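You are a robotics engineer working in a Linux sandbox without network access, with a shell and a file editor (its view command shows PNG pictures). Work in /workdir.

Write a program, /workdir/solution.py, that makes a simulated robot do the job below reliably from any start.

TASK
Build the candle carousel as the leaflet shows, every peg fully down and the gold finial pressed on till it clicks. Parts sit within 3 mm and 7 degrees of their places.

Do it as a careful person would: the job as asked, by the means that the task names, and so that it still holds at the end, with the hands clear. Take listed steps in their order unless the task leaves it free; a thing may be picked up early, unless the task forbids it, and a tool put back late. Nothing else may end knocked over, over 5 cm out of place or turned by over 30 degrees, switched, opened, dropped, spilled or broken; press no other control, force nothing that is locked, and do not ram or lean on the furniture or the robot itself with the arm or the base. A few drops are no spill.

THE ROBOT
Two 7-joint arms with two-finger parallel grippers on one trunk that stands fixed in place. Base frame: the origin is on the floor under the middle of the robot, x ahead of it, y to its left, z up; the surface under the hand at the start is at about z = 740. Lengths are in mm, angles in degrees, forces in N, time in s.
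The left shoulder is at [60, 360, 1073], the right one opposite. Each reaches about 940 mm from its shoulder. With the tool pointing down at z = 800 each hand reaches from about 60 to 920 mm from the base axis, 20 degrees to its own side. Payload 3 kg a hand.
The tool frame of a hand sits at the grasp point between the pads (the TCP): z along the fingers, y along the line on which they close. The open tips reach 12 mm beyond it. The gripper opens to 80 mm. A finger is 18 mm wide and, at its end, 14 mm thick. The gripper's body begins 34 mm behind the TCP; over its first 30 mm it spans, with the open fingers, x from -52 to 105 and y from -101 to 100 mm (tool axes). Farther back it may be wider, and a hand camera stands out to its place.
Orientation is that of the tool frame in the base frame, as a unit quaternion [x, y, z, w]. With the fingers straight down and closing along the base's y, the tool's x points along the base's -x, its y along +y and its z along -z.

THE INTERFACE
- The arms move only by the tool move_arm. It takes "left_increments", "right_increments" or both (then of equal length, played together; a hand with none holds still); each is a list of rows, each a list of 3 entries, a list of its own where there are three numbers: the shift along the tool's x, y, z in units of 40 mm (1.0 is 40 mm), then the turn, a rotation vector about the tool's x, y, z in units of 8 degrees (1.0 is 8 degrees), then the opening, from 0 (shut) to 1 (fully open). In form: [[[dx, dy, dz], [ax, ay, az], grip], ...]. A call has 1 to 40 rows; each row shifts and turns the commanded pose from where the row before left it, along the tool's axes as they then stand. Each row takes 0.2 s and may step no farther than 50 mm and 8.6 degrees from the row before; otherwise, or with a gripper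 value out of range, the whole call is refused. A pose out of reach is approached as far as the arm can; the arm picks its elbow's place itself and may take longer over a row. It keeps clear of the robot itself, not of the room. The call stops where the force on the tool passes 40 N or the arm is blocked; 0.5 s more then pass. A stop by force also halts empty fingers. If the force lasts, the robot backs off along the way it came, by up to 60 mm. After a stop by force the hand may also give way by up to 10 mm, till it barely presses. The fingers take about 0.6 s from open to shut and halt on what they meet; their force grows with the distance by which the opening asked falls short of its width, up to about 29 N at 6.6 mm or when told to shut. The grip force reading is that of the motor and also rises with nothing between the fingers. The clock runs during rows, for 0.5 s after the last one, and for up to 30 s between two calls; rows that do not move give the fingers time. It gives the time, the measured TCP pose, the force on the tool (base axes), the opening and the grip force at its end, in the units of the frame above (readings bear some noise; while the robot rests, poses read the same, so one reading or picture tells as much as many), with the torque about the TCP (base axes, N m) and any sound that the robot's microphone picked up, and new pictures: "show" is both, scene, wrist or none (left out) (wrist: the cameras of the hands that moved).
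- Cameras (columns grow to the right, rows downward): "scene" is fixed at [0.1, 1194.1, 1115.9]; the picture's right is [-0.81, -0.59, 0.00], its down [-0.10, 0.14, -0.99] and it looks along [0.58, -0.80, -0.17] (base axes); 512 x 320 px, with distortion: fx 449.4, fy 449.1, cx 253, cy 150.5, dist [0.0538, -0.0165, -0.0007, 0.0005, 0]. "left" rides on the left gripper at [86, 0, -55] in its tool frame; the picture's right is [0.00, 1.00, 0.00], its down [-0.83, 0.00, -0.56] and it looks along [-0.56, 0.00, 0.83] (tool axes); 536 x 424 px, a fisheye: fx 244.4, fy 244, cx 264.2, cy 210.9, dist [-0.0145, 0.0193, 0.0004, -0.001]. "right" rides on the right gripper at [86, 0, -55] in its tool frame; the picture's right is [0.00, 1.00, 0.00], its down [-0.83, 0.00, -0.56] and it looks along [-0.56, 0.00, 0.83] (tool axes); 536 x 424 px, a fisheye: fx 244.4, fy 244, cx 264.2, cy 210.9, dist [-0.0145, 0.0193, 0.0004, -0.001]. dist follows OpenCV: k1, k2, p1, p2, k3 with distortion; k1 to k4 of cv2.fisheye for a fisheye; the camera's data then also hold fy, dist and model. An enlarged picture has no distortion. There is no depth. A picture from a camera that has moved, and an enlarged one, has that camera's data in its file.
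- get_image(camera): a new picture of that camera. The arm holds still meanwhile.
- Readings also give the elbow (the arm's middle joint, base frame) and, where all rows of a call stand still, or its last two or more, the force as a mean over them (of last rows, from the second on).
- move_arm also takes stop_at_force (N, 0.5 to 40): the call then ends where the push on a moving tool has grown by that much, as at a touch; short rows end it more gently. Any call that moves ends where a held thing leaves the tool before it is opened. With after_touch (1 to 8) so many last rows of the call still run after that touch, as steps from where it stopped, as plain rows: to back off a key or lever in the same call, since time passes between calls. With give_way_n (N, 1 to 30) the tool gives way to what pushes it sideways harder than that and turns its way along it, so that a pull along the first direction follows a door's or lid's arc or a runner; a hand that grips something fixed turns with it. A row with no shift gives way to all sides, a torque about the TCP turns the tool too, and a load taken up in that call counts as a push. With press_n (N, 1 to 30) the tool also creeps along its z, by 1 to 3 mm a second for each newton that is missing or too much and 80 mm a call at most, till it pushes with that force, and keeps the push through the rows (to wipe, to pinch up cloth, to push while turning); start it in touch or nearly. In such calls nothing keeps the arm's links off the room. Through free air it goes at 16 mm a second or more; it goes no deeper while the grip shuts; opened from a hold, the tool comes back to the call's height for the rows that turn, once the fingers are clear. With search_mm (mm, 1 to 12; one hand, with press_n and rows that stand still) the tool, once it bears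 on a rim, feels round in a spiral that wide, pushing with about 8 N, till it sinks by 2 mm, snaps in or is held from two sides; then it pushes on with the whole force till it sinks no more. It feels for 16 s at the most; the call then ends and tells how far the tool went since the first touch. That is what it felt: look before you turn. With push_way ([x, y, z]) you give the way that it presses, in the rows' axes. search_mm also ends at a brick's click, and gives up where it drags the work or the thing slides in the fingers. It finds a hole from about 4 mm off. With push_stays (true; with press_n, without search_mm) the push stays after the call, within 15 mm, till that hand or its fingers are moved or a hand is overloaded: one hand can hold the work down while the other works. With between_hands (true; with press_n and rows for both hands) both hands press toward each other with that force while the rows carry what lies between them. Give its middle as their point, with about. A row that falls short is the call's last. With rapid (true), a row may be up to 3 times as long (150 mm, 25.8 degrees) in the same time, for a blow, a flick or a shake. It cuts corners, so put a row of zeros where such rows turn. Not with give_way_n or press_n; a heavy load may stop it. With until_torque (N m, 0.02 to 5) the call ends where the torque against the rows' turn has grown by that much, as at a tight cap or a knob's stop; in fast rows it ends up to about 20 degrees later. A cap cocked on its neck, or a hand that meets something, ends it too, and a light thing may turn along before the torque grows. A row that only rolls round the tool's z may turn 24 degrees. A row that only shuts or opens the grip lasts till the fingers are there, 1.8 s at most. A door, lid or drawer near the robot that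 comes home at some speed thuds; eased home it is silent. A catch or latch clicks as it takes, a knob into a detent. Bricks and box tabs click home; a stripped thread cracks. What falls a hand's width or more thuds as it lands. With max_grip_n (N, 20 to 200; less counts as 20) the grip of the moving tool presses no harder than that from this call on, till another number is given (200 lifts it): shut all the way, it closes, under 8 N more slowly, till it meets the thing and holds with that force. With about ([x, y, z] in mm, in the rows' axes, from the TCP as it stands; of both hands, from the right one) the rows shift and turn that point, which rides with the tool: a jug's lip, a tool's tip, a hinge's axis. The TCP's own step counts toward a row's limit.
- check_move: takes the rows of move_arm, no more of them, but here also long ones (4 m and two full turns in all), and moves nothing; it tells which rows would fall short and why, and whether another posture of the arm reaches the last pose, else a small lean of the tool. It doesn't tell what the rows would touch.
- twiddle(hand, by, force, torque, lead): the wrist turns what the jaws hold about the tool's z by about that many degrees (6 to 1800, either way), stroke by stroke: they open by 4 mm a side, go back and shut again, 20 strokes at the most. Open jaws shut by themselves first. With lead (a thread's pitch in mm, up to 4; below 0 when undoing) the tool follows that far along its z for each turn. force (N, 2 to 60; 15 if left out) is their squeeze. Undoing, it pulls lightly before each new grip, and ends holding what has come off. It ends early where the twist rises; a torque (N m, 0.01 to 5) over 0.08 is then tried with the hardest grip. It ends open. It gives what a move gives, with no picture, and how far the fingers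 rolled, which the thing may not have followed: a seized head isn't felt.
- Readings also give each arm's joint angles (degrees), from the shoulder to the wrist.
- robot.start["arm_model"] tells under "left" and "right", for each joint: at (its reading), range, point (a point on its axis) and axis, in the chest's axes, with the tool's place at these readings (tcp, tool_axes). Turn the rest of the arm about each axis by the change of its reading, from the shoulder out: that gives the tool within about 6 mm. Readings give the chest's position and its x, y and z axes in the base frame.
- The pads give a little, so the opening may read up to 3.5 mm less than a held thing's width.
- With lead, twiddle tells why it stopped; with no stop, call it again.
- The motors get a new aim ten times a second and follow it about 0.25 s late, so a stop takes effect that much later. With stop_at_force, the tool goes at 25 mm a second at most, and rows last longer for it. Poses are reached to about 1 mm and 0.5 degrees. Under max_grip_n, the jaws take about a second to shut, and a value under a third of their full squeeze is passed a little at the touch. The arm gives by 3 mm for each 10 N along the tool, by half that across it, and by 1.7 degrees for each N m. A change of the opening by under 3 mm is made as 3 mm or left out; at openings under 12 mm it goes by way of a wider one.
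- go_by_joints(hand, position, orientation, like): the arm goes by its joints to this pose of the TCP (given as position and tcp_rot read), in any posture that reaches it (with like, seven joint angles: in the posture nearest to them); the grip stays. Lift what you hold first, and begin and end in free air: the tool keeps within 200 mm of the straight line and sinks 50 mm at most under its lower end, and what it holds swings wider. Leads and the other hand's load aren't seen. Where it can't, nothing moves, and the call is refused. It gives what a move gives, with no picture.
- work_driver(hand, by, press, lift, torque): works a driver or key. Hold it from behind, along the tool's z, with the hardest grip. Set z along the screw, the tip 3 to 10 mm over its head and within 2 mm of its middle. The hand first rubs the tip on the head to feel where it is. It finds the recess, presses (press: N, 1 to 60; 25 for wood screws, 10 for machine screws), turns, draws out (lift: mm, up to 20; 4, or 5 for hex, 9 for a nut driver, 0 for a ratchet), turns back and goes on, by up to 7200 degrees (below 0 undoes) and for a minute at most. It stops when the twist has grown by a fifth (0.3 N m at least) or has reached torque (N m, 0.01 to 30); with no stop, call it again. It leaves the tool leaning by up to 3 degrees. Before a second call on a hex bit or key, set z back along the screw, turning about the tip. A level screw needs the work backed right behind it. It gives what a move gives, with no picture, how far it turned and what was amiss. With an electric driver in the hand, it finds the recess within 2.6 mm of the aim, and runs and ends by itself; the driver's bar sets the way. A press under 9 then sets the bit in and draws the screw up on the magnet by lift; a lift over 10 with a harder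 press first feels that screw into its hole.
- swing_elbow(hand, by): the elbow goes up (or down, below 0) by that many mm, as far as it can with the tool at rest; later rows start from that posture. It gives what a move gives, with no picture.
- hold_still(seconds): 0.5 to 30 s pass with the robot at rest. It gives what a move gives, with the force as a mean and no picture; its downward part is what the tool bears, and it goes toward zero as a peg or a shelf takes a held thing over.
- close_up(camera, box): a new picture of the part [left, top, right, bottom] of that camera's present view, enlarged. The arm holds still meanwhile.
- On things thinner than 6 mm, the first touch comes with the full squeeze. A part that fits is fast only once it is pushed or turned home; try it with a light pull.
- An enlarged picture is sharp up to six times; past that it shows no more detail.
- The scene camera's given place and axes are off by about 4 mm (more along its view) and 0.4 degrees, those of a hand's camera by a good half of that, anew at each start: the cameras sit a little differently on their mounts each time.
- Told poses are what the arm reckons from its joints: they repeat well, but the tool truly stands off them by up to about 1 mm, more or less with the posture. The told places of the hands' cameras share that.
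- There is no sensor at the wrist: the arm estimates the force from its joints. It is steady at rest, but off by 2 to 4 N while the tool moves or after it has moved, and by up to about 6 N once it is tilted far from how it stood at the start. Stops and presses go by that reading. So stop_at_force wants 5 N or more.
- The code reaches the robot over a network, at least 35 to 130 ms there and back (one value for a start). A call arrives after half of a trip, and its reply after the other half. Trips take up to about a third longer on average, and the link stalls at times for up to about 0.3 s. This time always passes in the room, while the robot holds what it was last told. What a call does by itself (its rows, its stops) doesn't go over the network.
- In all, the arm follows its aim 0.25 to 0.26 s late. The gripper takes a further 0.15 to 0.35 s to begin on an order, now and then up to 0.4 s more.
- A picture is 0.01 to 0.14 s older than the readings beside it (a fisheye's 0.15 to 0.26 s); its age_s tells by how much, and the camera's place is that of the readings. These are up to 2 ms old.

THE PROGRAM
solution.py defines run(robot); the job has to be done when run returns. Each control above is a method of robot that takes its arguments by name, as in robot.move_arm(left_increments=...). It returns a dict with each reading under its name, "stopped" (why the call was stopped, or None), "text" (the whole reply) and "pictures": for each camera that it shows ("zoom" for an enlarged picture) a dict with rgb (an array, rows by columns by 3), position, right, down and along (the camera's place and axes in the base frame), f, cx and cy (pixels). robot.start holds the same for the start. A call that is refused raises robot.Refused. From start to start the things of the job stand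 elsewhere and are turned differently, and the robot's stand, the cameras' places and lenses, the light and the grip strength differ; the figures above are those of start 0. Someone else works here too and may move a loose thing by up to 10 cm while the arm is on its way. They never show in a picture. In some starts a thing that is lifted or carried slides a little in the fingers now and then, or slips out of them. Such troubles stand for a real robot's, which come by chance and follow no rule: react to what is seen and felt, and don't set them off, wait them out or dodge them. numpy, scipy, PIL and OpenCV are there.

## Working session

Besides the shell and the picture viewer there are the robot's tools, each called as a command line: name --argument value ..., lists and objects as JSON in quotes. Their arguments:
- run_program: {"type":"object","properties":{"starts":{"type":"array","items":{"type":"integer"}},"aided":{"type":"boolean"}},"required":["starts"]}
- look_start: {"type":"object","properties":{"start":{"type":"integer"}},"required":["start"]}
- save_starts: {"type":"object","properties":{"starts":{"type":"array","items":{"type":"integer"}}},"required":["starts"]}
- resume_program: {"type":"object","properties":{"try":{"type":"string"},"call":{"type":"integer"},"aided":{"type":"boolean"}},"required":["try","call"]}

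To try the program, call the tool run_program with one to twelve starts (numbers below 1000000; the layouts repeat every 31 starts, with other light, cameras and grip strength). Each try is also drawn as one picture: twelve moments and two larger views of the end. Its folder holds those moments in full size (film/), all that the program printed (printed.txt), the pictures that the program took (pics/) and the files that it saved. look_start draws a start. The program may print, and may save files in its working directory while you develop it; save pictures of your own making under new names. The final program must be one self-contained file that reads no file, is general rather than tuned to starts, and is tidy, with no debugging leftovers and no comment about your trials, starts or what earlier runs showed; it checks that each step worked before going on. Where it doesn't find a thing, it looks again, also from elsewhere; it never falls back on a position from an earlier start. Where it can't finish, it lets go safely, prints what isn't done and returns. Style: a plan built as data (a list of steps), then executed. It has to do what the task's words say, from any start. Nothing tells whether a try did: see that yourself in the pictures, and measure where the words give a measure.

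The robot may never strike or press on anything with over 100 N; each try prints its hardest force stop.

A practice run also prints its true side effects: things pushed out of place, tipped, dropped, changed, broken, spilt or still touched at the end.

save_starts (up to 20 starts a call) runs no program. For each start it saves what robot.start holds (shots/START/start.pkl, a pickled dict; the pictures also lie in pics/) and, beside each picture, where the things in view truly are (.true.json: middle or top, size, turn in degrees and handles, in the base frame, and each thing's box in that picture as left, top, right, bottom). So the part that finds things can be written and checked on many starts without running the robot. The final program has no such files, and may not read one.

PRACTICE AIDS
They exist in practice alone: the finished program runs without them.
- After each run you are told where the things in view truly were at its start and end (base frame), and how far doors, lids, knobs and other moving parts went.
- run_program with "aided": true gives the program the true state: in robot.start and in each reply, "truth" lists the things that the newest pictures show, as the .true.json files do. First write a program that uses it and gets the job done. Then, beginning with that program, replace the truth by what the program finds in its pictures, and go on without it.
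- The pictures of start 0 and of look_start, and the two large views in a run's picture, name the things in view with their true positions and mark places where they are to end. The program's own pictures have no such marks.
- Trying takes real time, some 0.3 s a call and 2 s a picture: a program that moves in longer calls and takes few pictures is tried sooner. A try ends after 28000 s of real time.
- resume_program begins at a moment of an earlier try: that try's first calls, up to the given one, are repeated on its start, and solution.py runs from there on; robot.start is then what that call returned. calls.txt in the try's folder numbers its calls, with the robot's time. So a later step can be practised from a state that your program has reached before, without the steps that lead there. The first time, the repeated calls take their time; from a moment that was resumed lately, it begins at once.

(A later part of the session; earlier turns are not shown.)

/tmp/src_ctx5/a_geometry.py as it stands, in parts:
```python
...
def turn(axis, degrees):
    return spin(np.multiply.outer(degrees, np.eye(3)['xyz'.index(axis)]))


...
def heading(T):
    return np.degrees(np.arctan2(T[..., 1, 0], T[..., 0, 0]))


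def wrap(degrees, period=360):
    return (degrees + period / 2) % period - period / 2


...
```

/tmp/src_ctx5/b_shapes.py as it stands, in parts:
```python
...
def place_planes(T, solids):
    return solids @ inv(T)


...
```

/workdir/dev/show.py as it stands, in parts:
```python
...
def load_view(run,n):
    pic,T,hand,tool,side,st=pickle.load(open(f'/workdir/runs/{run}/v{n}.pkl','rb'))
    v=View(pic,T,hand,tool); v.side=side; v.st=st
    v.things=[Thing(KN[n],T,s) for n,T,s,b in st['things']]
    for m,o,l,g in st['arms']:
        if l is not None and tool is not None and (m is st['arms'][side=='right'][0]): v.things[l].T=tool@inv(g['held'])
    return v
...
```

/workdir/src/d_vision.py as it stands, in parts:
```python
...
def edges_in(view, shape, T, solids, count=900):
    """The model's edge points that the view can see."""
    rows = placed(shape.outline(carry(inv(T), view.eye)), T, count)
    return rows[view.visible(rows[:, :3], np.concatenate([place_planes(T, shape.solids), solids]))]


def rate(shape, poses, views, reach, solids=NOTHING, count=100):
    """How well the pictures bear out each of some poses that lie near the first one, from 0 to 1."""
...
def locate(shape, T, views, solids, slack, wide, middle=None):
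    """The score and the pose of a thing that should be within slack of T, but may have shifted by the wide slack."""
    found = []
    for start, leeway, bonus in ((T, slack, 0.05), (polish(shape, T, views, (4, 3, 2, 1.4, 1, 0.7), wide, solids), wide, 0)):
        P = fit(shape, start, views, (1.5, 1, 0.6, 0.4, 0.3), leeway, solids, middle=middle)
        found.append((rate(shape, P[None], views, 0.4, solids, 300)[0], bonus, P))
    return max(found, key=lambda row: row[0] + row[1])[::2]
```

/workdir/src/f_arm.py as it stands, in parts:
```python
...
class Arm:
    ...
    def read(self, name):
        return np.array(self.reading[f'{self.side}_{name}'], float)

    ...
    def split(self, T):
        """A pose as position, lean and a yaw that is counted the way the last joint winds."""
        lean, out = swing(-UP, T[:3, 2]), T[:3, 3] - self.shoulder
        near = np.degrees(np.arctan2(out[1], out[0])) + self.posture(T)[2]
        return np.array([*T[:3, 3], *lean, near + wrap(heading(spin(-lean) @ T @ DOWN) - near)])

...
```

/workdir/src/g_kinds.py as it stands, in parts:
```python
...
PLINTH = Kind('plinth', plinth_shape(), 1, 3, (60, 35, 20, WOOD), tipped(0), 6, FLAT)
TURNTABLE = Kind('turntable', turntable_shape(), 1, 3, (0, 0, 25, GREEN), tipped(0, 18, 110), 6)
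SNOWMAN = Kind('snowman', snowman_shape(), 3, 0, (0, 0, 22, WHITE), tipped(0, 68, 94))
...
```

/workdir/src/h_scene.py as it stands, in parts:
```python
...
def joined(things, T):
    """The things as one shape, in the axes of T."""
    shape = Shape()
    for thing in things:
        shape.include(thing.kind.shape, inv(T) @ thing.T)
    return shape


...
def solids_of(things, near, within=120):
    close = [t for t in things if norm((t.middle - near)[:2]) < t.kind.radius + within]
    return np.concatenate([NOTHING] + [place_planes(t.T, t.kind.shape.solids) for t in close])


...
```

```bash
cd /workdir; cat src/l_build*
```

```text
# ---------------------------------------------------------------- building

def plinth_move(scene, arms):
    """The slide that takes the plinth to where both arms reach all round it, clear of everything else."""
    (plinth,) = scene.all(PLINTH)
    free = cv2.distanceTransform(np.uint8(Room(scene.but(plinth)).maps[1] < TABLE + 1), cv2.DIST_L2, 5)
    on_table = cv2.distanceTransform(scene.table, cv2.DIST_L2, 5)
    moves = np.mgrid[-170:41:5, -150:151:5, 0:1].reshape(3, -1).T
    track = plinth.T[:3, 3] + moves[:, None] * np.linspace(0, 1, 12)[:, None]
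    ends = track[:, -1]
    beyond = np.max([norm((ends - arm.shoulder)[:, :2], axis=1) for arm in arms], 0) - 720
    cost = np.maximum(beyond, 0) + 0.1 * norm(moves, axis=1) + 0.3 * np.maximum(125 - free[cells(ends)], 0)
    for thing in scene.all(HUB, FINIAL, VANE):
        cost += 0.3 * np.maximum(190 - norm((ends - thing.middle)[:, :2], axis=1), 0)
    cost[(free[cells(track)].min(1) < min(102, free[cells(plinth.T[:3, 3])])) | (on_table[cells(ends)] < 97)] = np.inf
    cost[norm(moves, axis=1) == 0] -= 12
    return pose(at=moves[cost.argmin()] * np.isfinite(cost.min()))


def tray_move(scene, tray, arm):
    """A short slide that brings what is on a tray within reach, clear of everything else; None if there is no need."""
    load, moves = scene.carried_by(tray), np.mgrid[-130:1:5, -90:91:5, 0:1].reshape(3, -1).T
    places = np.reshape([t.T[:3, 3] for t in load if t is not tray], (-1, 1, 3)) - arm.shoulder
    farthest = norm(places[..., :2], axis=2).max(initial=0)
    if farthest < 780:
        return None
    beyond = norm((places + moves)[..., :2], axis=2).max(0) - min(800, farthest - 40)
    rim = tray.points[(np.abs(tray.kind.points[:, :2]) > (149, 129)).any(1)][::7]
    heights = Room(scene.but(*load)).maps[3]
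    touches = [(heights[cells(rim + share * moves[:, None])] > TABLE).sum(1) for share in np.linspace(0, 1, 6)]
    cost = np.where(np.max(touches, 0) > touches[0], np.inf, 3 * np.maximum(beyond, 0) + norm(moves, axis=1))
    return pose(at=moves[cost.argmin()]) if norm(moves[cost.argmin()]) > 10 else None


def is_in(step, T, seat):
    """Whether a part at T is in the seat, if not yet fully down."""
    off, fold = (T - seat)[:3, 3], step.kind.fold
    twist = abs(wrap(heading(T) - heading(seat), 360 / fold)) if fold and norm(step.seats[0, :2, 3]) else 0
    return norm(off[:2]) < 4 and -4 < off[2] < min(step.depth, 12) - 3 and angle(T[:3, 2], UP) < 14 and twist < 12


# Where to try for a hole: along the camera's line of sight, which is the least sure, and across it.
PECKS = [(0, 0), (0, 0), (0, 0), (1.2, 0), (-1.2, 0), (0, 1), (0, -1)]


class Workshop(Surveyor):
    """The two arms as they take the parts and set them in."""

    def __init__(self, robot):
        super().__init__(robot)
        self.wanted = SAME    # the seat that the part in the hand is meant for
        self.places = {}      # where each tray stood before it was slid

    # Sliding and turning

    def shove(self, thing, move, handle):
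        """Slides or turns a thing where it stands, by a handle."""
        scene, grips, ways = self.scene, grips_of(handle.kind), []
        tools = (handle.T @ likenesses(handle.kind))[None] @ grips['tool'][:, None]
        before, after, around = Room(scene.but(handle)), Room(scene.but(*scene.carried_by(thing))), Room(scene.but())
        for arm in self.arms:
            cost = after.cost(arm, move @ tools, grips, before.cost(arm, tools, grips, grips['cost'][:, None], around))
            best = np.unravel_index(cost.argmin(), cost.shape)
            ways.append((cost[best], arm, grips[best[0]], tools[best]))
        cost, arm, grip, tool = min(ways, key=lambda way: way[0])
        if not np.isfinite(cost):
            raise Trouble(f'there is no way to take hold of the {handle.kind.name}')
        arm.opening, arm.trying, start = grip['opening'] + 2, tool, thing.T
        if scene.locate_base(thing, self.look(arm, raised(tool, 45), round_of(tool[:3, 3], 65))) is None:
            self.scan(thing.middle, self.troubles)
            raise Trouble(f'the {thing.kind.name} is not where it was')
        tool, move = (thing.T @ inv(start) @ T for T in (tool, move @ start @ inv(thing.T)))
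        if not self.close_on(arm, tool, grip['width'], 3):
            raise Trouble(f'the fingers missed the {handle.kind.name}')
        goal, start = move @ thing.T, arm.aim
        arm.go(*[move @ start] * 3, pace=8)
        change = arm.aim @ inv(start)
        for other in scene.carried_by(thing):
            other.T = change @ other.T
        arm.fingers(grip['opening'] + 2)
        arm.go(arm.aim @ shift(z=-APPROACH), *[raised(arm.aim @ shift(z=-APPROACH), 25)] * 4, pace=12)
        T = scene.locate_base(thing, [arm.zoom(round_of((change @ tool)[:3, 3], 65))])
        if T is None or np.greater(apart(thing.T, goal), (10, 2.5 if thing.kind in PARTS else 10)).any():
            raise Trouble(f'the {thing.kind.name} did not follow the hand')

    def draw_near(self):
        """Slides the plinth by a cup to a good place."""
        (plinth,), move = self.scene.all(PLINTH), plinth_move(self.scene, self.arms)
        if norm(move[:3, 3]) > 10:
            self.shove(plinth, move, plinth)

    def slide_back(self):
        """Slides the trays back to where they stood."""
        for tray, T in self.places.items():
            if apart(tray.T, T)[0] > 15:
                self.shove(tray, T @ inv(tray.T), tray)

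    def look_over(self, base):
        """Two pictures of the whole carousel from above, from which the plinth and a base on it are corrected."""
        arm = self.arms[self.troubles % 2]
        points = np.vstack([t.points[::20] for t in self.scene.carried_by(base.root)])
        arm.opening = 80
        views = self.look(arm, arm.station(base.root.T[:3, 3] + 130 * UP, 210), points)
        if any(self.scene.locate_base(thing, views) is None for thing in (base.root, base)):
            self.scan(base.middle, self.troubles)
            raise Trouble(f'the {base.kind.name} is not where it was')
        return views

    def true_up(self, kind):
        """Turns a base that spins freely to the heading that the leaflet shows."""
        (base,) = self.scene.all(kind)
        self.look_over(base)
        off = wrap(heading(seats_of(self.scene, step_of(base))[0]) - heading(base.T), 360 / kind.fold)
        LOG.append((kind.name, off, SAME, 'heading'))  #DEV
        if abs(off) > 2:
            self.shove(base, spin(off * UP, base.T[:3, 3]), (self.scene.all(FINIAL, state='built') or [base])[0])

    # Taking

    def fetch(self, step):
        """Takes up a part for the step, after a close look at it."""
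        scene, grasp, seen = self.scene, None, []
        for _ in range(8):
            things = scene.all(step.kind, state='loose')
            strays = [t for t in things if norm((t.middle - scene.all(PLINTH)[0].middle)[:2]) < 100]
            last, grasp = grasp, Planner(scene, self.arms, step).choose(strays or things, grasp)
            if grasp is None:
                (tray,) = scene.all(RIGHT_TRAY)
                if step.kind is VANE and (move := tray_move(scene, tray, self.arms[1])) is not None:
                    self.places.setdefault(tray, tray.T)
                    return self.shove(tray, move, tray)
                thing = next((t for t in strays or things if seen.count(t) < 2), None)
                if thing is None:
                    break
                arm = self.arms[int(thing.middle[1] < 0)]
                arm.opening, hover = 80, arm.station(thing.middle, 190)
            else:
                arm, thing, self.wanted = grasp.arm, grasp.thing, grasp.seat
                if last and last.thing is thing and last.arm is arm and apart(last.tool, grasp.tool)[1] < 35:
                    return self.take(grasp)
                arm.opening, hover = grasp.grip['opening'] + 10, raised(grasp.tool @ shift(z=-APPROACH), 25)
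                arm.trying = grasp.tool
            seen.append(thing)
            if not scene.review(thing, self.look(arm, hover, round_of(thing.points[::20], 10))):
                thing.state = 'lost'
                scene.ghosts.append(thing)
                raise Trouble(f'a {step.kind.name} is not where it was')
            for seat in free_seats(scene, step):
                if is_in(step, thing.T, seat):
                    return self.finish(arm, step, thing, seat)
        raise Trouble(f'there is no way to take a {step.kind.name}')

    def close_on(self, arm, tool, width, leeway):
        """Brings the fingers in along their line and shuts them; tells whether they hold something that wide."""
        near, opening = tool @ shift(z=-APPROACH), arm.opening
        over = raised(near, max(arm.aim[2, 3] - near[2, 3], 0))
        self.travel(arm, over)
        arm.go(near, near, pace=24)
        any(arm.go(tool, tool, pace=3, stop_at_force=8) for _ in range(2))
        if apart(arm.told(), tool)[0] < 2.5:
            arm.fingers(0)
            if max(width - 3, 0.7) < arm.width() < width + leeway:
                return True
            arm.fingers(opening)
        arm.go(near, over, pace=12)
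        return False

    def take(self, grasp):
        arm, thing, hold = grasp.arm, grasp.thing, grasp.grip.copy()
        arm.opening, arm.trying = hold['opening'], grasp.tool
        if not self.close_on(arm, grasp.tool, hold['width'], hold['opening'] - hold['width'] - 5):
            raise Trouble(f'the fingers missed a {thing.kind.name}')
        miss = shift(*(inv(grasp.tool) @ arm.told())[:3, 3] * (1, 0, 1))
        hold['tool'], hold['held'] = hold['tool'] @ miss, hold['held'] @ miss
        arm.load, arm.hold, arm.heard, thing.state = thing, hold, '', 'held'
        arm.go(raised(arm.aim, 16), pace=6)
        arm.go(*[raised(arm.aim, 30)] * 2, pace=24)
        self.check_grip(arm, arm.view_load())

    def check_grip(self, arm, view, solids=NOTHING):
        """Sees how the part sits in the fingers; a grip that is not as it should be no longer counts as firm."""
        hold, shape = arm.hold, arm.load.kind.shape
        solids, view = place_planes(inv(view.tool), solids), view.within(view.tool)
        slack, wide = (0.2, 0.1, 0.3, 2, 2, 2), (1.5, 0.1, 3, 2, 8, 2) if hold['firm'] else (3, 0.5, 3, 10, 10, 10)

        def near(guess):
            return locate(shape, inv(guess), [view], solids, slack, wide, guess[:3, 3])
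        guesses = [hold['held']] + [hold['tool']] * bool(apart(hold['held'], hold['tool'])[1] > 4)
        score, T = max(map(near, guesses), key=lambda pair: pair[0])
        if score < 0.42:
            slid = hold['held'] @ product(shift([-5, 0, 5]), shift(z=[-10, -5, 0, 5]), turn('y', np.arange(-60, 61, 10)))
            again = near(max(slid, key=lambda guess: rate(shape, inv(guess)[None], [view], 2, solids)[0]))
            score, T = again if again[0] > score + 0.06 else (score, T)
        LOG.append((arm.load.kind.name, score, hold['held'] @ T, f'grip w{arm.width()}'))  #DEV
        if score > 0.2:
            hold['tool'] = hold['held'] = inv(T)
        hold['firm'] &= score > 0.2 and abs(arm.width() + 0.5 - hold['width']) < 2.2
        arm.load.T = arm.told() @ inv(hold['held'])

    # Changing the grip

    def lay_down(self, arm, T):
        """Lets go of the part on the table."""
        if T is None:
            raise Trouble(f'there is no room to lay down a {arm.load.kind.name}')
        tool = arm.trying = T @ arm.hold['held']
        self.travel(arm, raised(tool, 15))
        arm.lower(tool[2, 3], 8, 4)
        thing, arm.load = arm.load, None
        thing.state, thing.T, thing.layings = 'loose', T, thing.layings + 1
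        arm.failures.append(tool)
        arm.fingers(min(arm.hold['opening'] + 4, 80))
        arm.go(arm.aim @ shift(z=-APPROACH), pace=8)

    def hand_over(self, giver, meeting, grip):
        """Passes the part to the other hand."""
        taker, thing = self.other(giver), giver.load
        giver.trying, taker.opening = meeting, grip['opening']
        self.travel(giver, meeting)
        self.check_grip(giver, giver.view_load())
        tool = taker.trying = thing.T @ grip['held']
        self.fly(taker, taker.drawn_in(tool @ shift(z=-130)))
        try:
            taker.go(*[tool @ shift(z=-35)] * 3, pace=24)
            view = taker.zoom(round_of(thing.points[::20], 5))
            fingers = place_planes(giver.told(), hand_shape(round(giver.width())).solids)
            score, T = locate(thing.kind.shape, thing.T, [view], fingers, (1, 1, 1, 1.5, 1.5, 1.5), (2, 2, 2, 2, 2, 2))
            LOG.append((thing.kind.name, score, pose(at=carry(T, grip['held'][:3, 3]) - tool[:3, 3]) @ pose((T @ inv(thing.T))[:3, :3]), 'meeting'))  #DEV
            tool = (T if score > 0.25 else thing.T) @ grip['held']
            taker.go(*[tool @ shift(z=-APPROACH)] * 2)
            if any(taker.go(tool, tool, pace=3, stop_at_force=8) for _ in range(2)):
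                taker.fingers(0)
            if abs(taker.width() - grip['width']) > 3:
                taker.fingers(grip['opening'])
                raise Trouble(f'the {taker.side} hand did not get hold of the {thing.kind.name}')
            giver.load, taker.load, taker.hold, taker.heard = None, thing, grip.copy(), ''
            giver.fingers(giver.hold['opening'])
        finally:
            leaver = giver if taker.load else taker
            leaver.go(leaver.aim @ shift(z=-30), pace=10)
            leaver.go(leaver.drawn_in(leaver.aim @ shift(z=-100)))
        self.check_grip(taker, taker.view_load())

    # Setting in

    def sight(self, arm, step, own, views, touching=False):
        """Where pictures of the part over its base show a seat (own is that seat in the base's axes)."""
        scene, (base,), held = self.scene, self.scene.all(step.base), arm.hold['held'].copy()
        self.check_grip(arm, views[-1])
        if not arm.hold['firm'] or np.greater(apart(held, arm.hold['held']), (6, 8)).any():
            raise Trouble(f'the {step.kind.name} has shifted in the fingers')
        for view in views:
            view.hand = np.concatenate([view.hand, place_planes(view.tool @ inv(arm.hold['held']), step.kind.shape.solids)])
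        if (T := scene.locate_base(base, views)) is None:
            self.scan(base.middle, self.troubles)
            raise Trouble(f'the {base.kind.name} is not where it was')
        mouth = carry(T @ own, step.mouth)
        gap, ray = (carry(arm.load.T, step.tip) - mouth)[2], mouth - views[-1].eye
        if touching and abs(gap) < 3.5:
            mouth += unit(ray) * np.clip(gap / unit(ray)[2], -3.5, 3.5)
        seat = pose(at=mouth - step.mouth) @ turn('z', heading(T @ own))
        if touching: LOG.append((step.kind.name, gap, pose(at=mouth - carry(arm.load.T, step.tip)) @ pose(at=(0, 0, 0)), f'touch ray {unit(ray).round(2)}'))  #DEV
        if np.isinf(Room(scene.but(), True).cost(arm, (seat @ arm.hold['held'])[None, None], arm.hold[None], 0)).any():
            raise Trouble(f'there is no room for the hand over the {base.kind.name}')
        return seat

    def feel_in(self, arm, step, own):
        """Lowers the part gently into its seat; each time that it meets a rim, it looks how far it is off."""
        scene, (base,), kind = self.scene, self.scene.all(step.base), step.kind
        above, around = raised(base.T @ own, step.depth + step.gap), round_of(carry(base.T @ own, step.mouth), 28)
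        views = self.look(arm, above @ arm.hold['held'], np.vstack([around, carry(above, kind.points)]))
        seat, height = self.sight(arm, step, own, views), step.depth + 8
        for along, aside in PECKS:
            tool = seat @ arm.hold['held']
            way = unit(across((seat - tool @ MOUNT)[:3, 3], UP))
            start = pose(at=along * way + aside * np.cross(UP, way) + height * UP) @ tool
            top = max(start[2, 3], arm.aim[2, 3])
            arm.go(*[raised(T, top - T[2, 3]) for T in (arm.aim, start, start)], start, start, pace=12)
            height = arm.lower(tool[2, 3] - 2, 5) - tool[2, 3]
            LOG.append((kind.name, height, pose(at=(arm.told() - start)[:3, 3] * (1, 1, 0)), f'down {along} {aside} ' + arm.heard))  #DEV
            if height < min(step.depth, 12) - 4.5:
                if kind is VANE:
                    self.check_grip(arm, arm.view_load(), solids_of(scene.but(), seat[:3, 3]))
                    if angle(arm.load.T[:3, 2], UP) > 9:
                        raise Trouble(f'the {kind.name} has tipped in the fingers')
                return
            view = arm.zoom(np.vstack([around, carry(raised(seat, height), kind.points)]))
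            seat = self.sight(arm, step, own, [view], touching=True)
            height = (arm.load.T - seat)[2, 3] + 5
        arm.load.misses += 1
        arm.hold['firm'] = arm.load.misses % 2
        raise Trouble(f'the {kind.name} did not go in')

    def look_at_seat(self, arm, thing, seat):
        """Sees how a part stands in its seat."""
        shape, solids = thing.kind.shape, solids_of(self.scene.but(thing), seat[:3, 3])
        views = [arm.zoom(round_of(thing.points[::20], 6))]
        score, thing.T = locate(shape, thing.T, views, solids, (0.7, 0.7, 2, 3, 3, 3), (1, 1, 4, 4, 4, 4), np.zeros(3))
        LOG.append((thing.kind.name, score, pose(at=(thing.T - seat)[:3, 3]) @ pose((thing.T @ inv(seat))[:3, :3]), 'seated'))  #DEV
        if score < 0.2 or not is_in(step_of(thing), thing.T, seat):
            raise Trouble(f'the {thing.kind.name} does not show in its seat')

    def press(self, arm, step, thing):
        """Presses a part home with the end of a finger."""
        knob = carry(thing.T, step.knob)
        tools = pose(at=knob) @ product(tipped(0, -10, -20), round_about(24), DOWN, shift(0, 7, -12))
        cost = Room(self.scene.but(), True).cost(arm, raised(tools, 5)[None], np.zeros(1, GRIP), 0)[0]
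        cost += apart(tools, arm.aim)[1] / 90 + angle(tools[:, :3, 2], -UP) / 5
        if not np.isfinite(cost.min()):
            raise Trouble(f'there is no room to press on the {step.kind.name}')
        tool = arm.trying = tools[cost.argmin()]
        arm.opening = 0
        self.travel(arm, raised(tool, 15))
        arm.go(*[raised(tool, 6)] * 2)
        force = 26 if step.clicks else 10
        height = arm.lower(tool[2, 3] - step.depth - force / 2, force) - tool[2, 3]
        LOG.append((step.kind.name, height, SAME, 'pressed ' + arm.heard))  #DEV
        arm.go(*[raised(tool, 25)] * 3, pace=12)

    def finish(self, arm, step, thing, seat):
        """Presses a part that is in its seat, till it has clicked or shows fully down."""
        for presses in range(3):
            high, lean = (thing.T - seat)[2, 3], angle(thing.T[:3, 2], UP)
            if 'snap' in arm.heard if step.clicks else high < 2.2 + presses / 2 and lean < 5 + presses:
                thing.state, thing.T, (thing.base,) = 'built', seat, self.scene.all(step.base)
                return
            if presses < 2:
                self.press(arm, step, thing)
                if not step.clicks:
                    self.look_at_seat(arm, thing, seat)
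        raise Trouble(f'the {step.kind.name} does not go fully down')

    def set_in(self, arm, step, seat):
        """Sets the part that is held into a seat, lets go and checks that it stays there."""
        thing, (base,), arm.trying = arm.load, self.scene.all(step.base), seat @ arm.hold['held']
        own = inv(base.T) @ seat
        try:
            self.feel_in(arm, step, own)
        except Trouble:
            arm.go(raised(arm.aim, 20), pace=5)
            raise
        seat = base.T @ own
        arm.load, thing.state, thing.T = None, 'loose', seat
        arm.fingers(min(arm.width() + 10, 80))
        arm.go(*[raised(arm.aim, 35)] * 4, pace=12)
        self.look_at_seat(arm, thing, seat)
        self.finish(arm, step, thing, seat)

    # The steps

    def advance(self, step):
        """Does the next thing that a step needs."""
        scene, arm = self.scene, self.holder()
        if arm is None:
            if scene.all(step.kind, state='lost') or not scene.all(step.kind, state='loose'):
                self.look_for(step.kind)
            if not scene.all(step.kind, state='loose'):
                raise Trouble(f'a {step.kind.name} was not found')
            return self.fetch(step)
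        planner = Planner(scene, self.arms, step)
        if (seat := planner.seat_for(arm, self.wanted)) is not None:
            return self.set_in(arm, step, seat)
        if not arm.load.layings % 2 and (T := planner.laying(arm, final=True)) is not None:
            return self.lay_down(arm, T)
        if way := planner.handover(arm):
            return self.hand_over(arm, *way)
        return self.lay_down(arm, planner.laying(arm))

    def attempt(self, action, *arguments):
        """Does something; if it goes wrong, says so and has the arms avoid that pose. Tells whether it went well."""
        for arm in self.arms:
            arm.trying = None
        try:
            action(self, *arguments)
        except Trouble as trouble:
            print(f'{trouble}.')
            LOG.append((str(trouble), 0, SAME, 'TROUBLE'))  #DEV
            self.troubles += 1
            for arm in self.arms:
                arm.failures += [arm.trying] * (arm.trying is not None)
            return False
        return True

    def missing(self, step):
        return step.kind.count - len(self.scene.all(step.kind, state='built'))

    def build(self, step):
        """Works at a step of the leaflet till it is done or has gone wrong too often."""
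        limit = self.troubles + 8 + step.kind.count
        for _ in range(12 + 8 * step.kind.count):
            if self.missing(step) and self.troubles < limit:
                self.attempt(Workshop.advance, step)
        if self.missing(step):
            raise Trouble(f'{self.missing(step)} x {step.kind.name} could not be set in')

    def inspect(self):
        """Looks the carousel over; a part that does not show in its seat is looked at closely and set in anew."""
        scene = self.scene
        views = self.look_over(scene.all(HUB)[0])
        for thing in scene.all(CANDLE, FINIAL, VANE, state='built'):
            solids = solids_of(scene.but(thing), thing.middle)
            score, T = locate(thing.kind.shape, thing.T, views, solids, (1, 1, 1, 3, 3, 3), (1, 1, 1, 3, 3, 3), np.zeros(3))
            shown = views[-1].visible(thing.points[::9], solids).mean()
            LOG.append((thing.kind.name, score, inv(thing.T) @ T, f'inspect {shown:.2f}'))  #DEV
            if shown > 0.7 and (score < 0.2 or not is_in(step_of(thing), T, thing.T)):
                thing.state, thing.base = 'loose', None
        for step in STEPS:
            self.build(step)

    def put_away(self):
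        """Lays down what a hand still holds."""
        if arm := self.holder():
            planner = Planner(self.scene, self.arms, step_of(arm.load))
            T = planner.laying(arm)
            self.lay_down(arm, planner.laying(arm, anyhow=True) if T is None else T)

    def withdraw(self):
        for arm in self.arms:
            self.park(arm)


# ---------------------------------------------------------------- the plan

@dataclass
class Task:
    words: str
    action: object
    arguments: tuple = ()
    tries: int = 3
    basic: bool = False      # what follows builds on it
    tidying: bool = False    # it is done even if the building has had to stop


def make_plan():
    plan = [Task('find the parts', Workshop.survey, tries=1, basic=True),
            Task('bring the plinth within reach', Workshop.draw_near)]
    for step in STEPS:
        plan.append(Task(f'set in {step.kind.count} x {step.kind.name}', Workshop.build, (step,), tries=1, basic=True))
        if step.base is TURNTABLE:
            plan.append(Task('turn the snowmen toward the candles', Workshop.true_up, (TURNTABLE,)))
    return plan + [Task('look the carousel over', Workshop.inspect),
                   Task('turn the vanes as the leaflet shows', Workshop.true_up, (HUB,)),
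                   Task('lay down what is still held', Workshop.put_away, tidying=True),
                   Task('slide the trays back', Workshop.slide_back, tidying=True),
                   Task('take the hands away', Workshop.withdraw, tidying=True)]


def run(robot):
    work, undone = Workshop(robot), []
    for task in make_plan():
        skipped = any(earlier.basic for earlier in undone) and not task.tidying
        if skipped or not any(work.attempt(task.action, *task.arguments) for _ in range(task.tries)):
            undone.append(task)
    print('Not done: ' + '; '.join(task.words for task in undone) + '.' if undone else 'The carousel is built.')
```

View /workdir/start0/pics/000_scene.png

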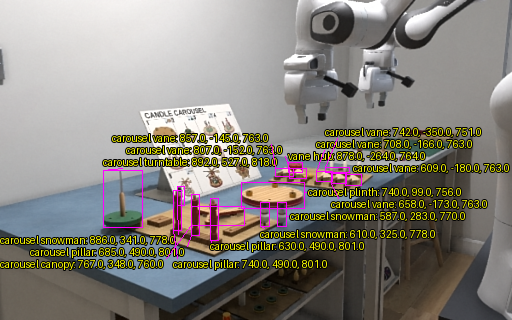

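```bash
cd /workdir; cat dev/lay.txt | head -60; ls runs | tail -30; cat /tmp/t.py; cat dev/t_plan.py dev/par.sh dev/show.py dev/lib.py
```

```text
== start 0 [528.2, 239.8, 1013.3] [525.9, -153.1, 1023.4] [1.0000e-01 1.1941e+03 1.1159e+03]
   canopy [142, 127, 8] (767,348,760 y-90 t0)
   hub [55, 55, 33] (878,-264,764 y133 t0)
   pillar [17, 17, 104] (630,490,801 y-90 t0) (685,490,801 y-90 t0) (740,490,801 y-90 t0)
   plinth [190, 190, 33] (740,99,756 y-93 t0)
   snowman [23, 23, 60] (610,325,778 y141 t0) (587,283,770 y3 t0) (886,341,778 y-94 t0)
   turntable [89, 89, 140] (892,527,818 y158 t0)
   vane [110, 33, 28] (609,-180,763 y-82 t3) (658,-173,763 y-82 t3) (708,-166,763 y-82 t3) (742,-350,751 y-23 t23) (807,-152,763 y-82 t3) (857,-145,763 y-82 t3)
== start 1 [490.6, 223.5, 1007.7] [365.2, -648.7, 1011.6] [-239.4 1946.1 1723.6]
   canopy [142, 127, 8] (772,217,760 y-92 t0)
   hub [55, 55, 33] (824,-396,764 y34 t0)
   pillar [17, 17, 104] (640,364,801 y-92 t0) (695,362,801 y-92 t0) (750,360,801 y-92 t0)
   plinth [190, 190, 33] (683,-17,756 y162 t0)
   snowman [23, 23, 60] (885,437,770 y137 t0) (583,293,753 y-87 t101) (700,471,751 y170 t94)
   turntable [89, 89, 140] (839,332,819 y-92 t0)
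   vane [110, 33, 28] (580,-220,746 y-110 t33) (668,-252,763 y-92 t3) (718,-254,763 y-92 t3) (768,-256,763 y-92 t3) (818,-258,763 y-92 t3) (868,-259,763 y-92 t3)
== start 2 [518.3, 295.0, 986.4] [535.5, -178.6, 1085.0] [ 580.5 1067.1 1083.3]
   canopy [142, 127, 8] (767,398,760 y-90 t0)
   hub [55, 55, 33] (859,-253,764 y-114 t0)
   pillar [17, 17, 104] (630,540,801 y-90 t0) (685,540,801 y-90 t0) (740,540,801 y-90 t0)
   plinth [190, 190, 33] (761,140,756 y-179 t0)
   snowman [23, 23, 60] (588,552,770 y-170 t0) (704,402,762 y-100 t76) (628,327,778 y151 t0)
   turntable [89, 89, 140] (920,492,807 y-88 t18)
   vane [110, 33, 28] (594,-74,763 y-91 t3) (644,-75,763 y-91 t3) (644,-249,758 y-22 t80) (717,-33,750 y-97 t25) (794,-77,763 y-91 t3) (844,-78,763 y-91 t3)
== start 3 [513.5, 346.9, 1025.9] [562.5, -137.7, 1028.0] [ 160.7 -607.4 1079. ]
   canopy [142, 127, 8] (767,398,760 y-90 t0)
   hub [55, 55, 33] (828,-250,764 y20 t0)
   pillar [17, 17, 104] (630,540,801 y-90 t0) (685,540,801 y-90 t0) (740,540,801 y-90 t0)
   plinth [190, 190, 33] (764,139,756 y-85 t0)
   snowman [23, 23, 60] (589,441,770 y3 t0) (585,572,770 y-47 t0) (863,344,778 y-64 t0)
   turntable [89, 89, 140] (821,549,818 y-113 t0)
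   vane [110, 33, 28] (620,-99,763 y-90 t3) (670,-99,763 y-90 t3) (720,-99,763 y-90 t3) (770,-99,763 y-90 t3) (820,-99,763 y-90 t3) (870,-99,763 y-90 t3)
== start 4 [646.4, 243.5, 1040.3] [495.6, -169.5, 1083.2] [ 345.4 -782.9 1163.6]
   canopy [142, 127, 8] (767,298,760 y-90 t0)
   hub [55, 55, 33] (847,-327,764 y158 t0)
   pillar [17, 17, 104] (630,440,801 y-90 t0) (685,440,801 y-90 t0) (740,440,801 y-90 t0)
   plinth [190, 190, 33] (724,52,756 y-81 t0)
   snowman [23, 23, 60] (588,245,770 y23 t0) (884,154,751 y0 t94) (693,282,759 y90 t94)
   turntable [89, 89, 140] (903,371,810 y-109 t0)
   vane [110, 33, 28] (586,-156,754 y-110 t27) (661,-156,763 y-98 t4) (711,-163,763 y-98 t3) (760,-171,763 y-98 t3) (810,-178,763 y-98 t3) (859,-185,763 y-98 t3)
== start 5 [569.2, 385.8, 990.9] [624.7, -207.8, 1034.2] [   76.4 -1019.1  1418.7]
   canopy [142, 127, 8] (668,377,760 y-85 t0)
   hub [55, 55, 33] (723,-328,764 y3 t0)
   pillar [17, 17, 104] (519,507,801 y-85 t0) (574,512,801 y-85 t0) (629,516,801 y-85 t0)
   plinth [190, 190, 33] (641,118,756 y53 t0)
   snowman [23, 23, 60] (525,467,778 y-151 t0) (512,331,778 y80 t0) (768,432,778 y176 t0)
   turntable [89, 89, 140] (741,530,818 y171 t0)
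   vane [110, 33, 28] (497,-183,754 y-79 t29) (554,-165,763 y-86 t4) (604,-161,763 y-86 t4) (654,-158,763 y-86 t3) (704,-155,763 y-86 t3) (801,-295,748 y89 t16)
== start 6 [450.3, 271.9, 1036.3] [652.1, -135.1, 1055.7] [ 266.1 -873.3 1322.1]
   canopy [142, 127, 8] (667,298,760 y-90 t0)
   hub [55, 55, 33] (740,-333,764 y-67 t0)
   pillar [17, 17, 104] (530,440,801 y-90 t0) (585,440,801 y-90 t0) (640,440,801 y-90 t0)
   plinth [190, 190, 33] (690,68,756 y-82 t0)
   snowman [23, 23, 60] (496,261,778 y-163 t0) (692,457,778 y-165 t0) (487,444,770 y-46 t0)
   turntable [89, 89, 140] (794,419,818 y3 t0)
   vane [110, 33, 28] (521,-402,750 y-110 t31) (482,-205,749 y164 t36) (568,-124,753 y88 t72) (643,-185,763 y-84 t3) (692,-180,763 y-84 t3) (742,-174,763 y-84 t3)
== start 7 [663.1, 203.4, 1040.5] [542.0, -385.4, 1012.6] [ 318.6 1174.8 1228.7]
   canopy [142, 127, 8] (767,198,760 y-90 t0)
   hub [55, 55, 33] (867,-443,764 y-157 t0)
   pillar [17, 17, 104] (630,340,801 y-90 t0) (685,340,801 y-90 t0) (740,340,801 y-90 t0)
011_start6
012_start0
012_start1
012_start10
012_start11
012_start18
012_start2
012_start21
012_start23
012_start27
012_start29
012_start4
012_start6
013_start0
013_start10
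013_start18
014_start10
015_start10
016_start10
017_start10
018_start10
019_start10
019_start11
019_start3
020_start16
020_start25
020_start28
020_start3
021_start25
021_start3
exec(open('/workdir/dev/show.py').read().split("if __name__")[0])
vs=[load_view('020_start25',n) for n in (101,103)]
tt=[t for t in vs[1].things if t.kind is TURNTABLE][0]; pl=[t for t in vs[1].things if t.kind is PLINTH]
sol=solids_of(pl,tt.middle)
T=locate(tt.kind.shape,tt.T,vs,sol,(2,2,.7,1.5,1.5,3),(5,5,.7,1.5,1.5,8))[1]
print(np.array([rate(tt.kind.shape,P[None],vs,1.2,sol,1500)[0] for P in T@turn('z',np.arange(-180,180,5))]).reshape(3,-1)*100)
print(np.array([len(edges_in(vs[1],tt.kind.shape,P,sol,1500)) for P in T@turn('z',np.arange(-180,180,5))]).reshape(3,-1))
exec(open('dev/t_find.py').read().split("if __name__")[0])
def place_plinth(sc,arms):
    pl=sc.all(PLINTH)[0]
    if 'plinth_move' in globals(): pl.T=plinth_move(sc,arms)@pl.T; return
    p=pl.T[:2,3]; mid=np.mean([t.T[1,3] for t in sc.all(LEFT_TRAY,RIGHT_TRAY)]); y=np.clip(0,mid-50,mid+50); pl.T[:2,3]=min(p[0],60+np.sqrt(720**2-(360+abs(y))**2)),y
def simulate(sc,arms,s,stop=None):
    place_plinth(sc,arms); pl=sc.all(PLINTH)[0]
    line=f'{s} {pl.T[:2,3].round()} h{heading(pl.T)%120:.0f}:'; t0=time.time()
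    for step in STEPS:
        line+=f' | {step.kind.name[:4]}'; n=0
        while things:=sc.all(step.kind,state='loose'):
            if stop and stop(step,things): return step,things
            P=Planner(sc,arms,step); G=P.choose(things); seat=None; n+=1
            if G and n<step.kind.count+6:
                t=G.thing; arm=G.arm; arm.load,arm.hold,t.state=t,G.grip.copy(),'held'
                line+=f' {arm.side[0]}{angle(G.tool[:3,2],-UP):.0f}'+(f'w{G.grip["width"]}' if step.kind in (VANE,SNOWMAN) else '')+(f'r{apart(G.grip["tool"],G.grip["held"])[1]:.0f}' if apart(G.grip["tool"],G.grip["held"])[1]>1 else '')+('^' if step.kind is VANE and t.T[2,2]<.99 else '')+('' if G.grip['firm'] else '~')
                P=Planner(sc,arms,step); T=None
                for _ in range(3):
                    seat=P.seat_for(arm,G.seat)
                    if seat is not None:
                        line+=f'/{angle((seat@arm.hold["held"])[:3,2],-UP):.0f}'+('B' if blindness(step,arm.hold)>1 else ''); break
                    T=P.laying(arm,True)
                    if T is not None: break
                    way=P.handover(arm)
                    if way is None: T=P.laying(arm,False); line+='!'; break
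                    arm.load=None; arm=arms[arm is arms[0]]; arm.load,arm.hold=t,way[1]; line+=f'>H{way[1]["width"]}'
                arm.load=None
                if seat is None:
                    if T is not None:
                        line+=f'>L{T[:2,3].round()}'; t.T,t.state=surfaced(t.kind,raised(T,-12),T[:3,3]+1000*UP,sc.but()),'loose'; continue
                    line+='>STUCK'; seat=P.seats[0]
            else:
                t=things[0]; seat=P.seats[0]; line+=f' NONE{t.middle.round()}t{angle(t.T[:3,2],UP):.0f}'
            t.T=seat; t.state='built'
    print(line,f'{time.time()-t0:.0f}s',flush=True)
if __name__=='__main__':
  for s in map(int,sys.argv[1:]):
    simulate(load_scene(f'/tmp/scene{s}.pkl'),[arm_of(s,k) for k in ('left','right')],s)
#!/bin/bash
# usage: par.sh script starts...   (two processes)
cd /workdir; export OMP_NUM_THREADS=1; f=$1; shift; a=(); b=(); i=0
for s in "$@"; do if ((i++%2)); then b+=($s); else a+=($s); fi; done
timeout 560 python3 $f "${a[@]}" > /tmp/p1.txt 2>&1 & timeout 560 python3 $f "${b[@]}" > /tmp/p2.txt 2>&1; wait; cat /tmp/p1.txt /tmp/p2.txt
# usage: show.py run_dir cols scale plain|model n1 n2 ...   -> view/a.png
exec(open('/workdir/dev/data.py').read())
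KN={k.name:k for k in FITTINGS+PARTS}
def load_view(run,n):
    pic,T,hand,tool,side,st=pickle.load(open(f'/workdir/runs/{run}/v{n}.pkl','rb'))
    v=View(pic,T,hand,tool); v.side=side; v.st=st
    v.things=[Thing(KN[n],T,s) for n,T,s,b in st['things']]
    for m,o,l,g in st['arms']:
        if l is not None and tool is not None and (m is st['arms'][side=='right'][0]): v.things[l].T=tool@inv(g['held'])
    return v
def draw3(v,things,scale=1.):
    im=cv2.resize(bgr(v),None,fx=scale,fy=scale,interpolation=cv2.INTER_AREA if scale<1 else cv2.INTER_CUBIC)
    for t in things:
        rows=edges_in(v,t.kind.shape,t.T,solids_of([o for o in things if o is not t],t.middle))
        for q in ((v.project(rows[:,:3])+.5)*scale-.5).round().astype(int): im[q[1],q[0]]=(0,255,0) if t.kind is not TURNTABLE else (255,0,255)
    return im
if __name__=='__main__':
    run,cols,scale,mode=sys.argv[1:5]; ims=[]
    for n in sys.argv[5:]:
        v=load_view(run,n); ims.append(draw3(v,v.things if mode=='model' else [],float(scale)))
    grid(ims,int(cols),labels=sys.argv[5:])
import glob,pickle,json,sys,time
for _f in sorted(glob.glob('/workdir/src/[a-y]_*.py')):
    exec(compile(open(_f).read(),_f,'exec'))
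def draw(view,items,solids=None,scale=1.0,im=None):
    if im is None: im=cv2.resize(np.ascontiguousarray(view.picture['rgb'][...,::-1]),None,fx=scale,fy=scale,interpolation=cv2.INTER_CUBIC)
    for shape,T in items:
        rows=shape.outline(carry(inv(T),view.eye)); P=carry(T,rows[:,:3])
        S=place_planes(T,shape.solids)
        if solids is not None: S=np.concatenate([S,solids])
        for u in view.project(P[view.visible(P,S)]):
            q=((u+.5)*scale-.5).round().astype(int); im[q[1],q[0]]=(0,255,0); im[min(q[1]+1,im.shape[0]-1),q[0]]=(255,0,255)
    return im
def grid(ims,cols,path='/workdir/view/a.png',flip=True,labels=None):
    H=max(i.shape[0] for i in ims);W=max(i.shape[1] for i in ims)
    M=np.zeros(((len(ims)+cols-1)//cols*H,cols*W,3),np.uint8)
    for k,i in enumerate(ims):
        i=np.ascontiguousarray(i[::-1,::-1] if flip else i)
        if labels: cv2.putText(i,str(labels[k]),(3,14),0,.45,(0,255,255),1)
        M[k//cols*H:k//cols*H+i.shape[0],k%cols*W:k%cols*W+i.shape[1]]=i
    cv2.imwrite(path,M)
np.set_printoptions(precision=2,suppress=True,linewidth=150)
```

```bash
cd /workdir; cat > /tmp/t.py <<'EOF'
exec(open('/workdir/dev/show.py').read().split("if __name__")[0])
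for run,ns in (('020_start25',(101,103)),('020_start25',(138,140)),('020_start25',(200,202)),('020_start25',(235,)),('020_start3',(132,134)),('020_start3',(174,))):
    vs=[load_view(run,n) for n in ns]
    th=vs[-1].things
    tt=[t for t in th if t.kind is TURNTABLE][0]; pl=[t for t in th if t.kind is PLINTH]
    group=[tt]+[t for t in th if t.kind is SNOWMAN and t.state=='built']
    for v in vs:
        for t in v.things:
            if t.state=='held': v.hand=np.concatenate([v.hand,place_planes(t.T,t.kind.shape.solids)])
    sol=solids_of(pl,tt.middle); shape=joined(group,tt.T)
    T=locate(shape,tt.T,vs,sol,(2,2,.7,1.5,1.5,3),(5,5,.7,1.5,1.5,8))[1]
    turns=np.arange(-180,180,5)
    for name,TT in (('lean',T),):
        P=TT@turn('z',turns)
        r=np.array([rate(shape,p[None],vs,1.2,sol,4000)[0] for p in P])
        n=np.array([sum(len(edges_in(v,shape,p,sol,4000)) for v in vs) for p in P])
        ev=(r-0.3)*n; ev=100*ev/ev.max()
        print(run,ns,len(group),'fit turn',wrap(heading(T)-heading(tt.T)).round(1),'best r',turns[r.argmax()],'best ev',turns[ev.argmax()])
        print((r.reshape(3,-1)*100).round().astype(int)); print(ev.reshape(3,-1).round().astype(int))
EOF
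python3 /tmp/t.py
```

```text
020_start25 (101, 103) 1 fit turn -1.1 best r 120 best ev 120
[[52 52 51 52 52 52 53 53 53 53 54 54 57 55 53 53 52 52 52 52 52 52 52 52]
 [52 52 52 52 52 52 53 53 53 53 54 54 57 55 53 53 52 52 52 52 52 52 52 53]
 [53 53 53 53 54 54 55 55 56 56 57 57 60 58 56 55 55 54 54 54 52 52 52 52]]
[[ 74  74  73  74  75  74  75  76  76  77  80  82  91  85  79  77  75  75  75  74  74  75  74  74]
 [ 74  74  74  74  74  74  75  75  77  77  79  82  91  85  80  77  75  75  75  75  75  76  76  77]
 [ 78  78  79  79  80  82  82  83  85  86  89  92 100  95  89  85  84  82  81  81  75  76  76  73]]
020_start25 (138, 140) 1 fit turn -0.4 best r 100 best ev 100
[[51 51 51 51 51 52 52 54 57 53 52 51 51 50 51 51 51 51 51 51 51 51 51 51]
 [51 51 51 51 51 52 52 54 56 52 52 52 51 51 51 51 51 51 51 51 51 51 51 51]
 [51 51 51 51 52 52 53 54 57 53 52 52 51 51 51 51 51 51 51 51 51 51 51 51]]
[[ 79  78  78  79  79  80  82  88  97  84  82  79  78  77  77  78  78  78  79  78  78  80  79  79]
 [ 78  78  79  78  78  81  81  88  97  82  82  80  78  78  79  77  78  79  78  79  79  79  80  80]
 [ 79  80  79  79  81  83  83  89 100  85  83  82  80  78  80  79  79  80  79  78  79  78  79  80]]
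020_start25 (200, 202) 1 fit turn -0.1 best r -140 best ev -140
[[43 43 43 44 45 45 46 47 47 46 45 44 43 43 43 43 43 42 42 42 41 41 42 42]
 [41 42 42 42 43 43 44 45 46 45 43 42 42 42 42 42 42 42 42 42 42 42 41 42]
 [42 42 42 42 43 43 44 45 46 44 44 43 42 42 42 42 42 42 42 42 42 42 42 43]]
[[ 75  77  78  81  84  88  90  96 100  94  88  83  77  75  76  74  74  72  69  68  67  65  68  68]
 [ 67  70  70  73  74  75  82  88  91  85  78  72  72  70  69  69  69  70  70  69  69  68  67  69]
 [ 68  70  70  71  76  77  79  88  90  82  79  74  71  70  69  68  71  70  70  71  70  73  73  74]]
020_start25 (235,) 1 fit turn 0.0 best r -140 best ev -140
[[35 35 35 36 36 37 37 38 39 38 37 36 35 35 35 35 35 35 35 34 34 34 34 34]
 [34 34 35 35 35 36 36 37 38 37 36 36 35 35 34 34 34 35 34 34 34 34 34 35]
 [34 34 35 35 35 36 36 37 38 37 36 35 35 34 35 34 34 35 34 34 35 35 35 35]]
[[ 55  56  62  63  69  73  78  92 100  89  80  72  62  60  61  57  54  56  55  50  51  50  47  50]
 [ 52  51  55  53  56  65  69  81  93  76  68  64  56  52  51  49  51  54  50  52  50  47  51  53]
 [ 50  49  53  53  60  66  68  79  93  76  68  63  54  51  56  52  50  56  51  52  56  53  55  60]]
020_start3 (132, 134) 2 fit turn 2.5 best r 0 best ev 0
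[[25 26 26 27 27 27 27 27 27 27 29 31 34 35 35 36 37 37 38 37 38 36 35 34]
 [34 33 34 35 34 34 33 32 33 35 38 43 48 42 39 37 35 34 33 32 31 30 29 28]
 [27 25 24 23 22 21 21 22 22 21 23 24 24 25 25 25 26 26 26 26 25 25 25 25]]
[[-32 -29 -25 -22 -19 -19 -20 -20 -18 -17  -6   5  20  25  26  27  32  34  35  33  34  27  23  19]
 [ 19  18  23  28  24  20  16  13  19  29  42  72 100  69  49  37  31  22  15  10   5  -2  -6 -10]
 [-18 -31 -40 -45 -49 -55 -56 -47 -51 -53 -45 -36 -35 -32 -32 -29 -24 -28 -26 -25 -29 -31 -29 -30]]
020_start3 (174,) 2 fit turn 0.1 best r 120 best ev 120
[[11 11 11 12 12 12 13 13 15 16 15 15 16 15 16 17 17 17 15 15 14 15 14 14]
 [14 14 14 14 14 14 15 15 15 16 17 18 19 19 18 17 16 16 15 15 14 14 13 13]
 [13 13 13 13 13 15 16 16 17 20 21 25 35 23 19 17 15 15 14 13 12 12 11 11]]
[[-168 -175 -177 -175 -172 -168 -163 -163 -158 -151 -152 -151 -142 -140 -133 -127 -128 -123 -122 -124 -126 -126 -132 -138]
 [-143 -148 -148 -147 -148 -148 -148 -151 -157 -147 -115 -104  -88  -89  -98 -105 -113 -121 -127 -132 -140 -142 -147 -146]
 [-154 -158 -156 -158 -176 -160 -144 -158 -152 -130 -116  -78  100  -93 -126 -132 -140 -144 -150 -156 -163 -165 -165 -167]]
```

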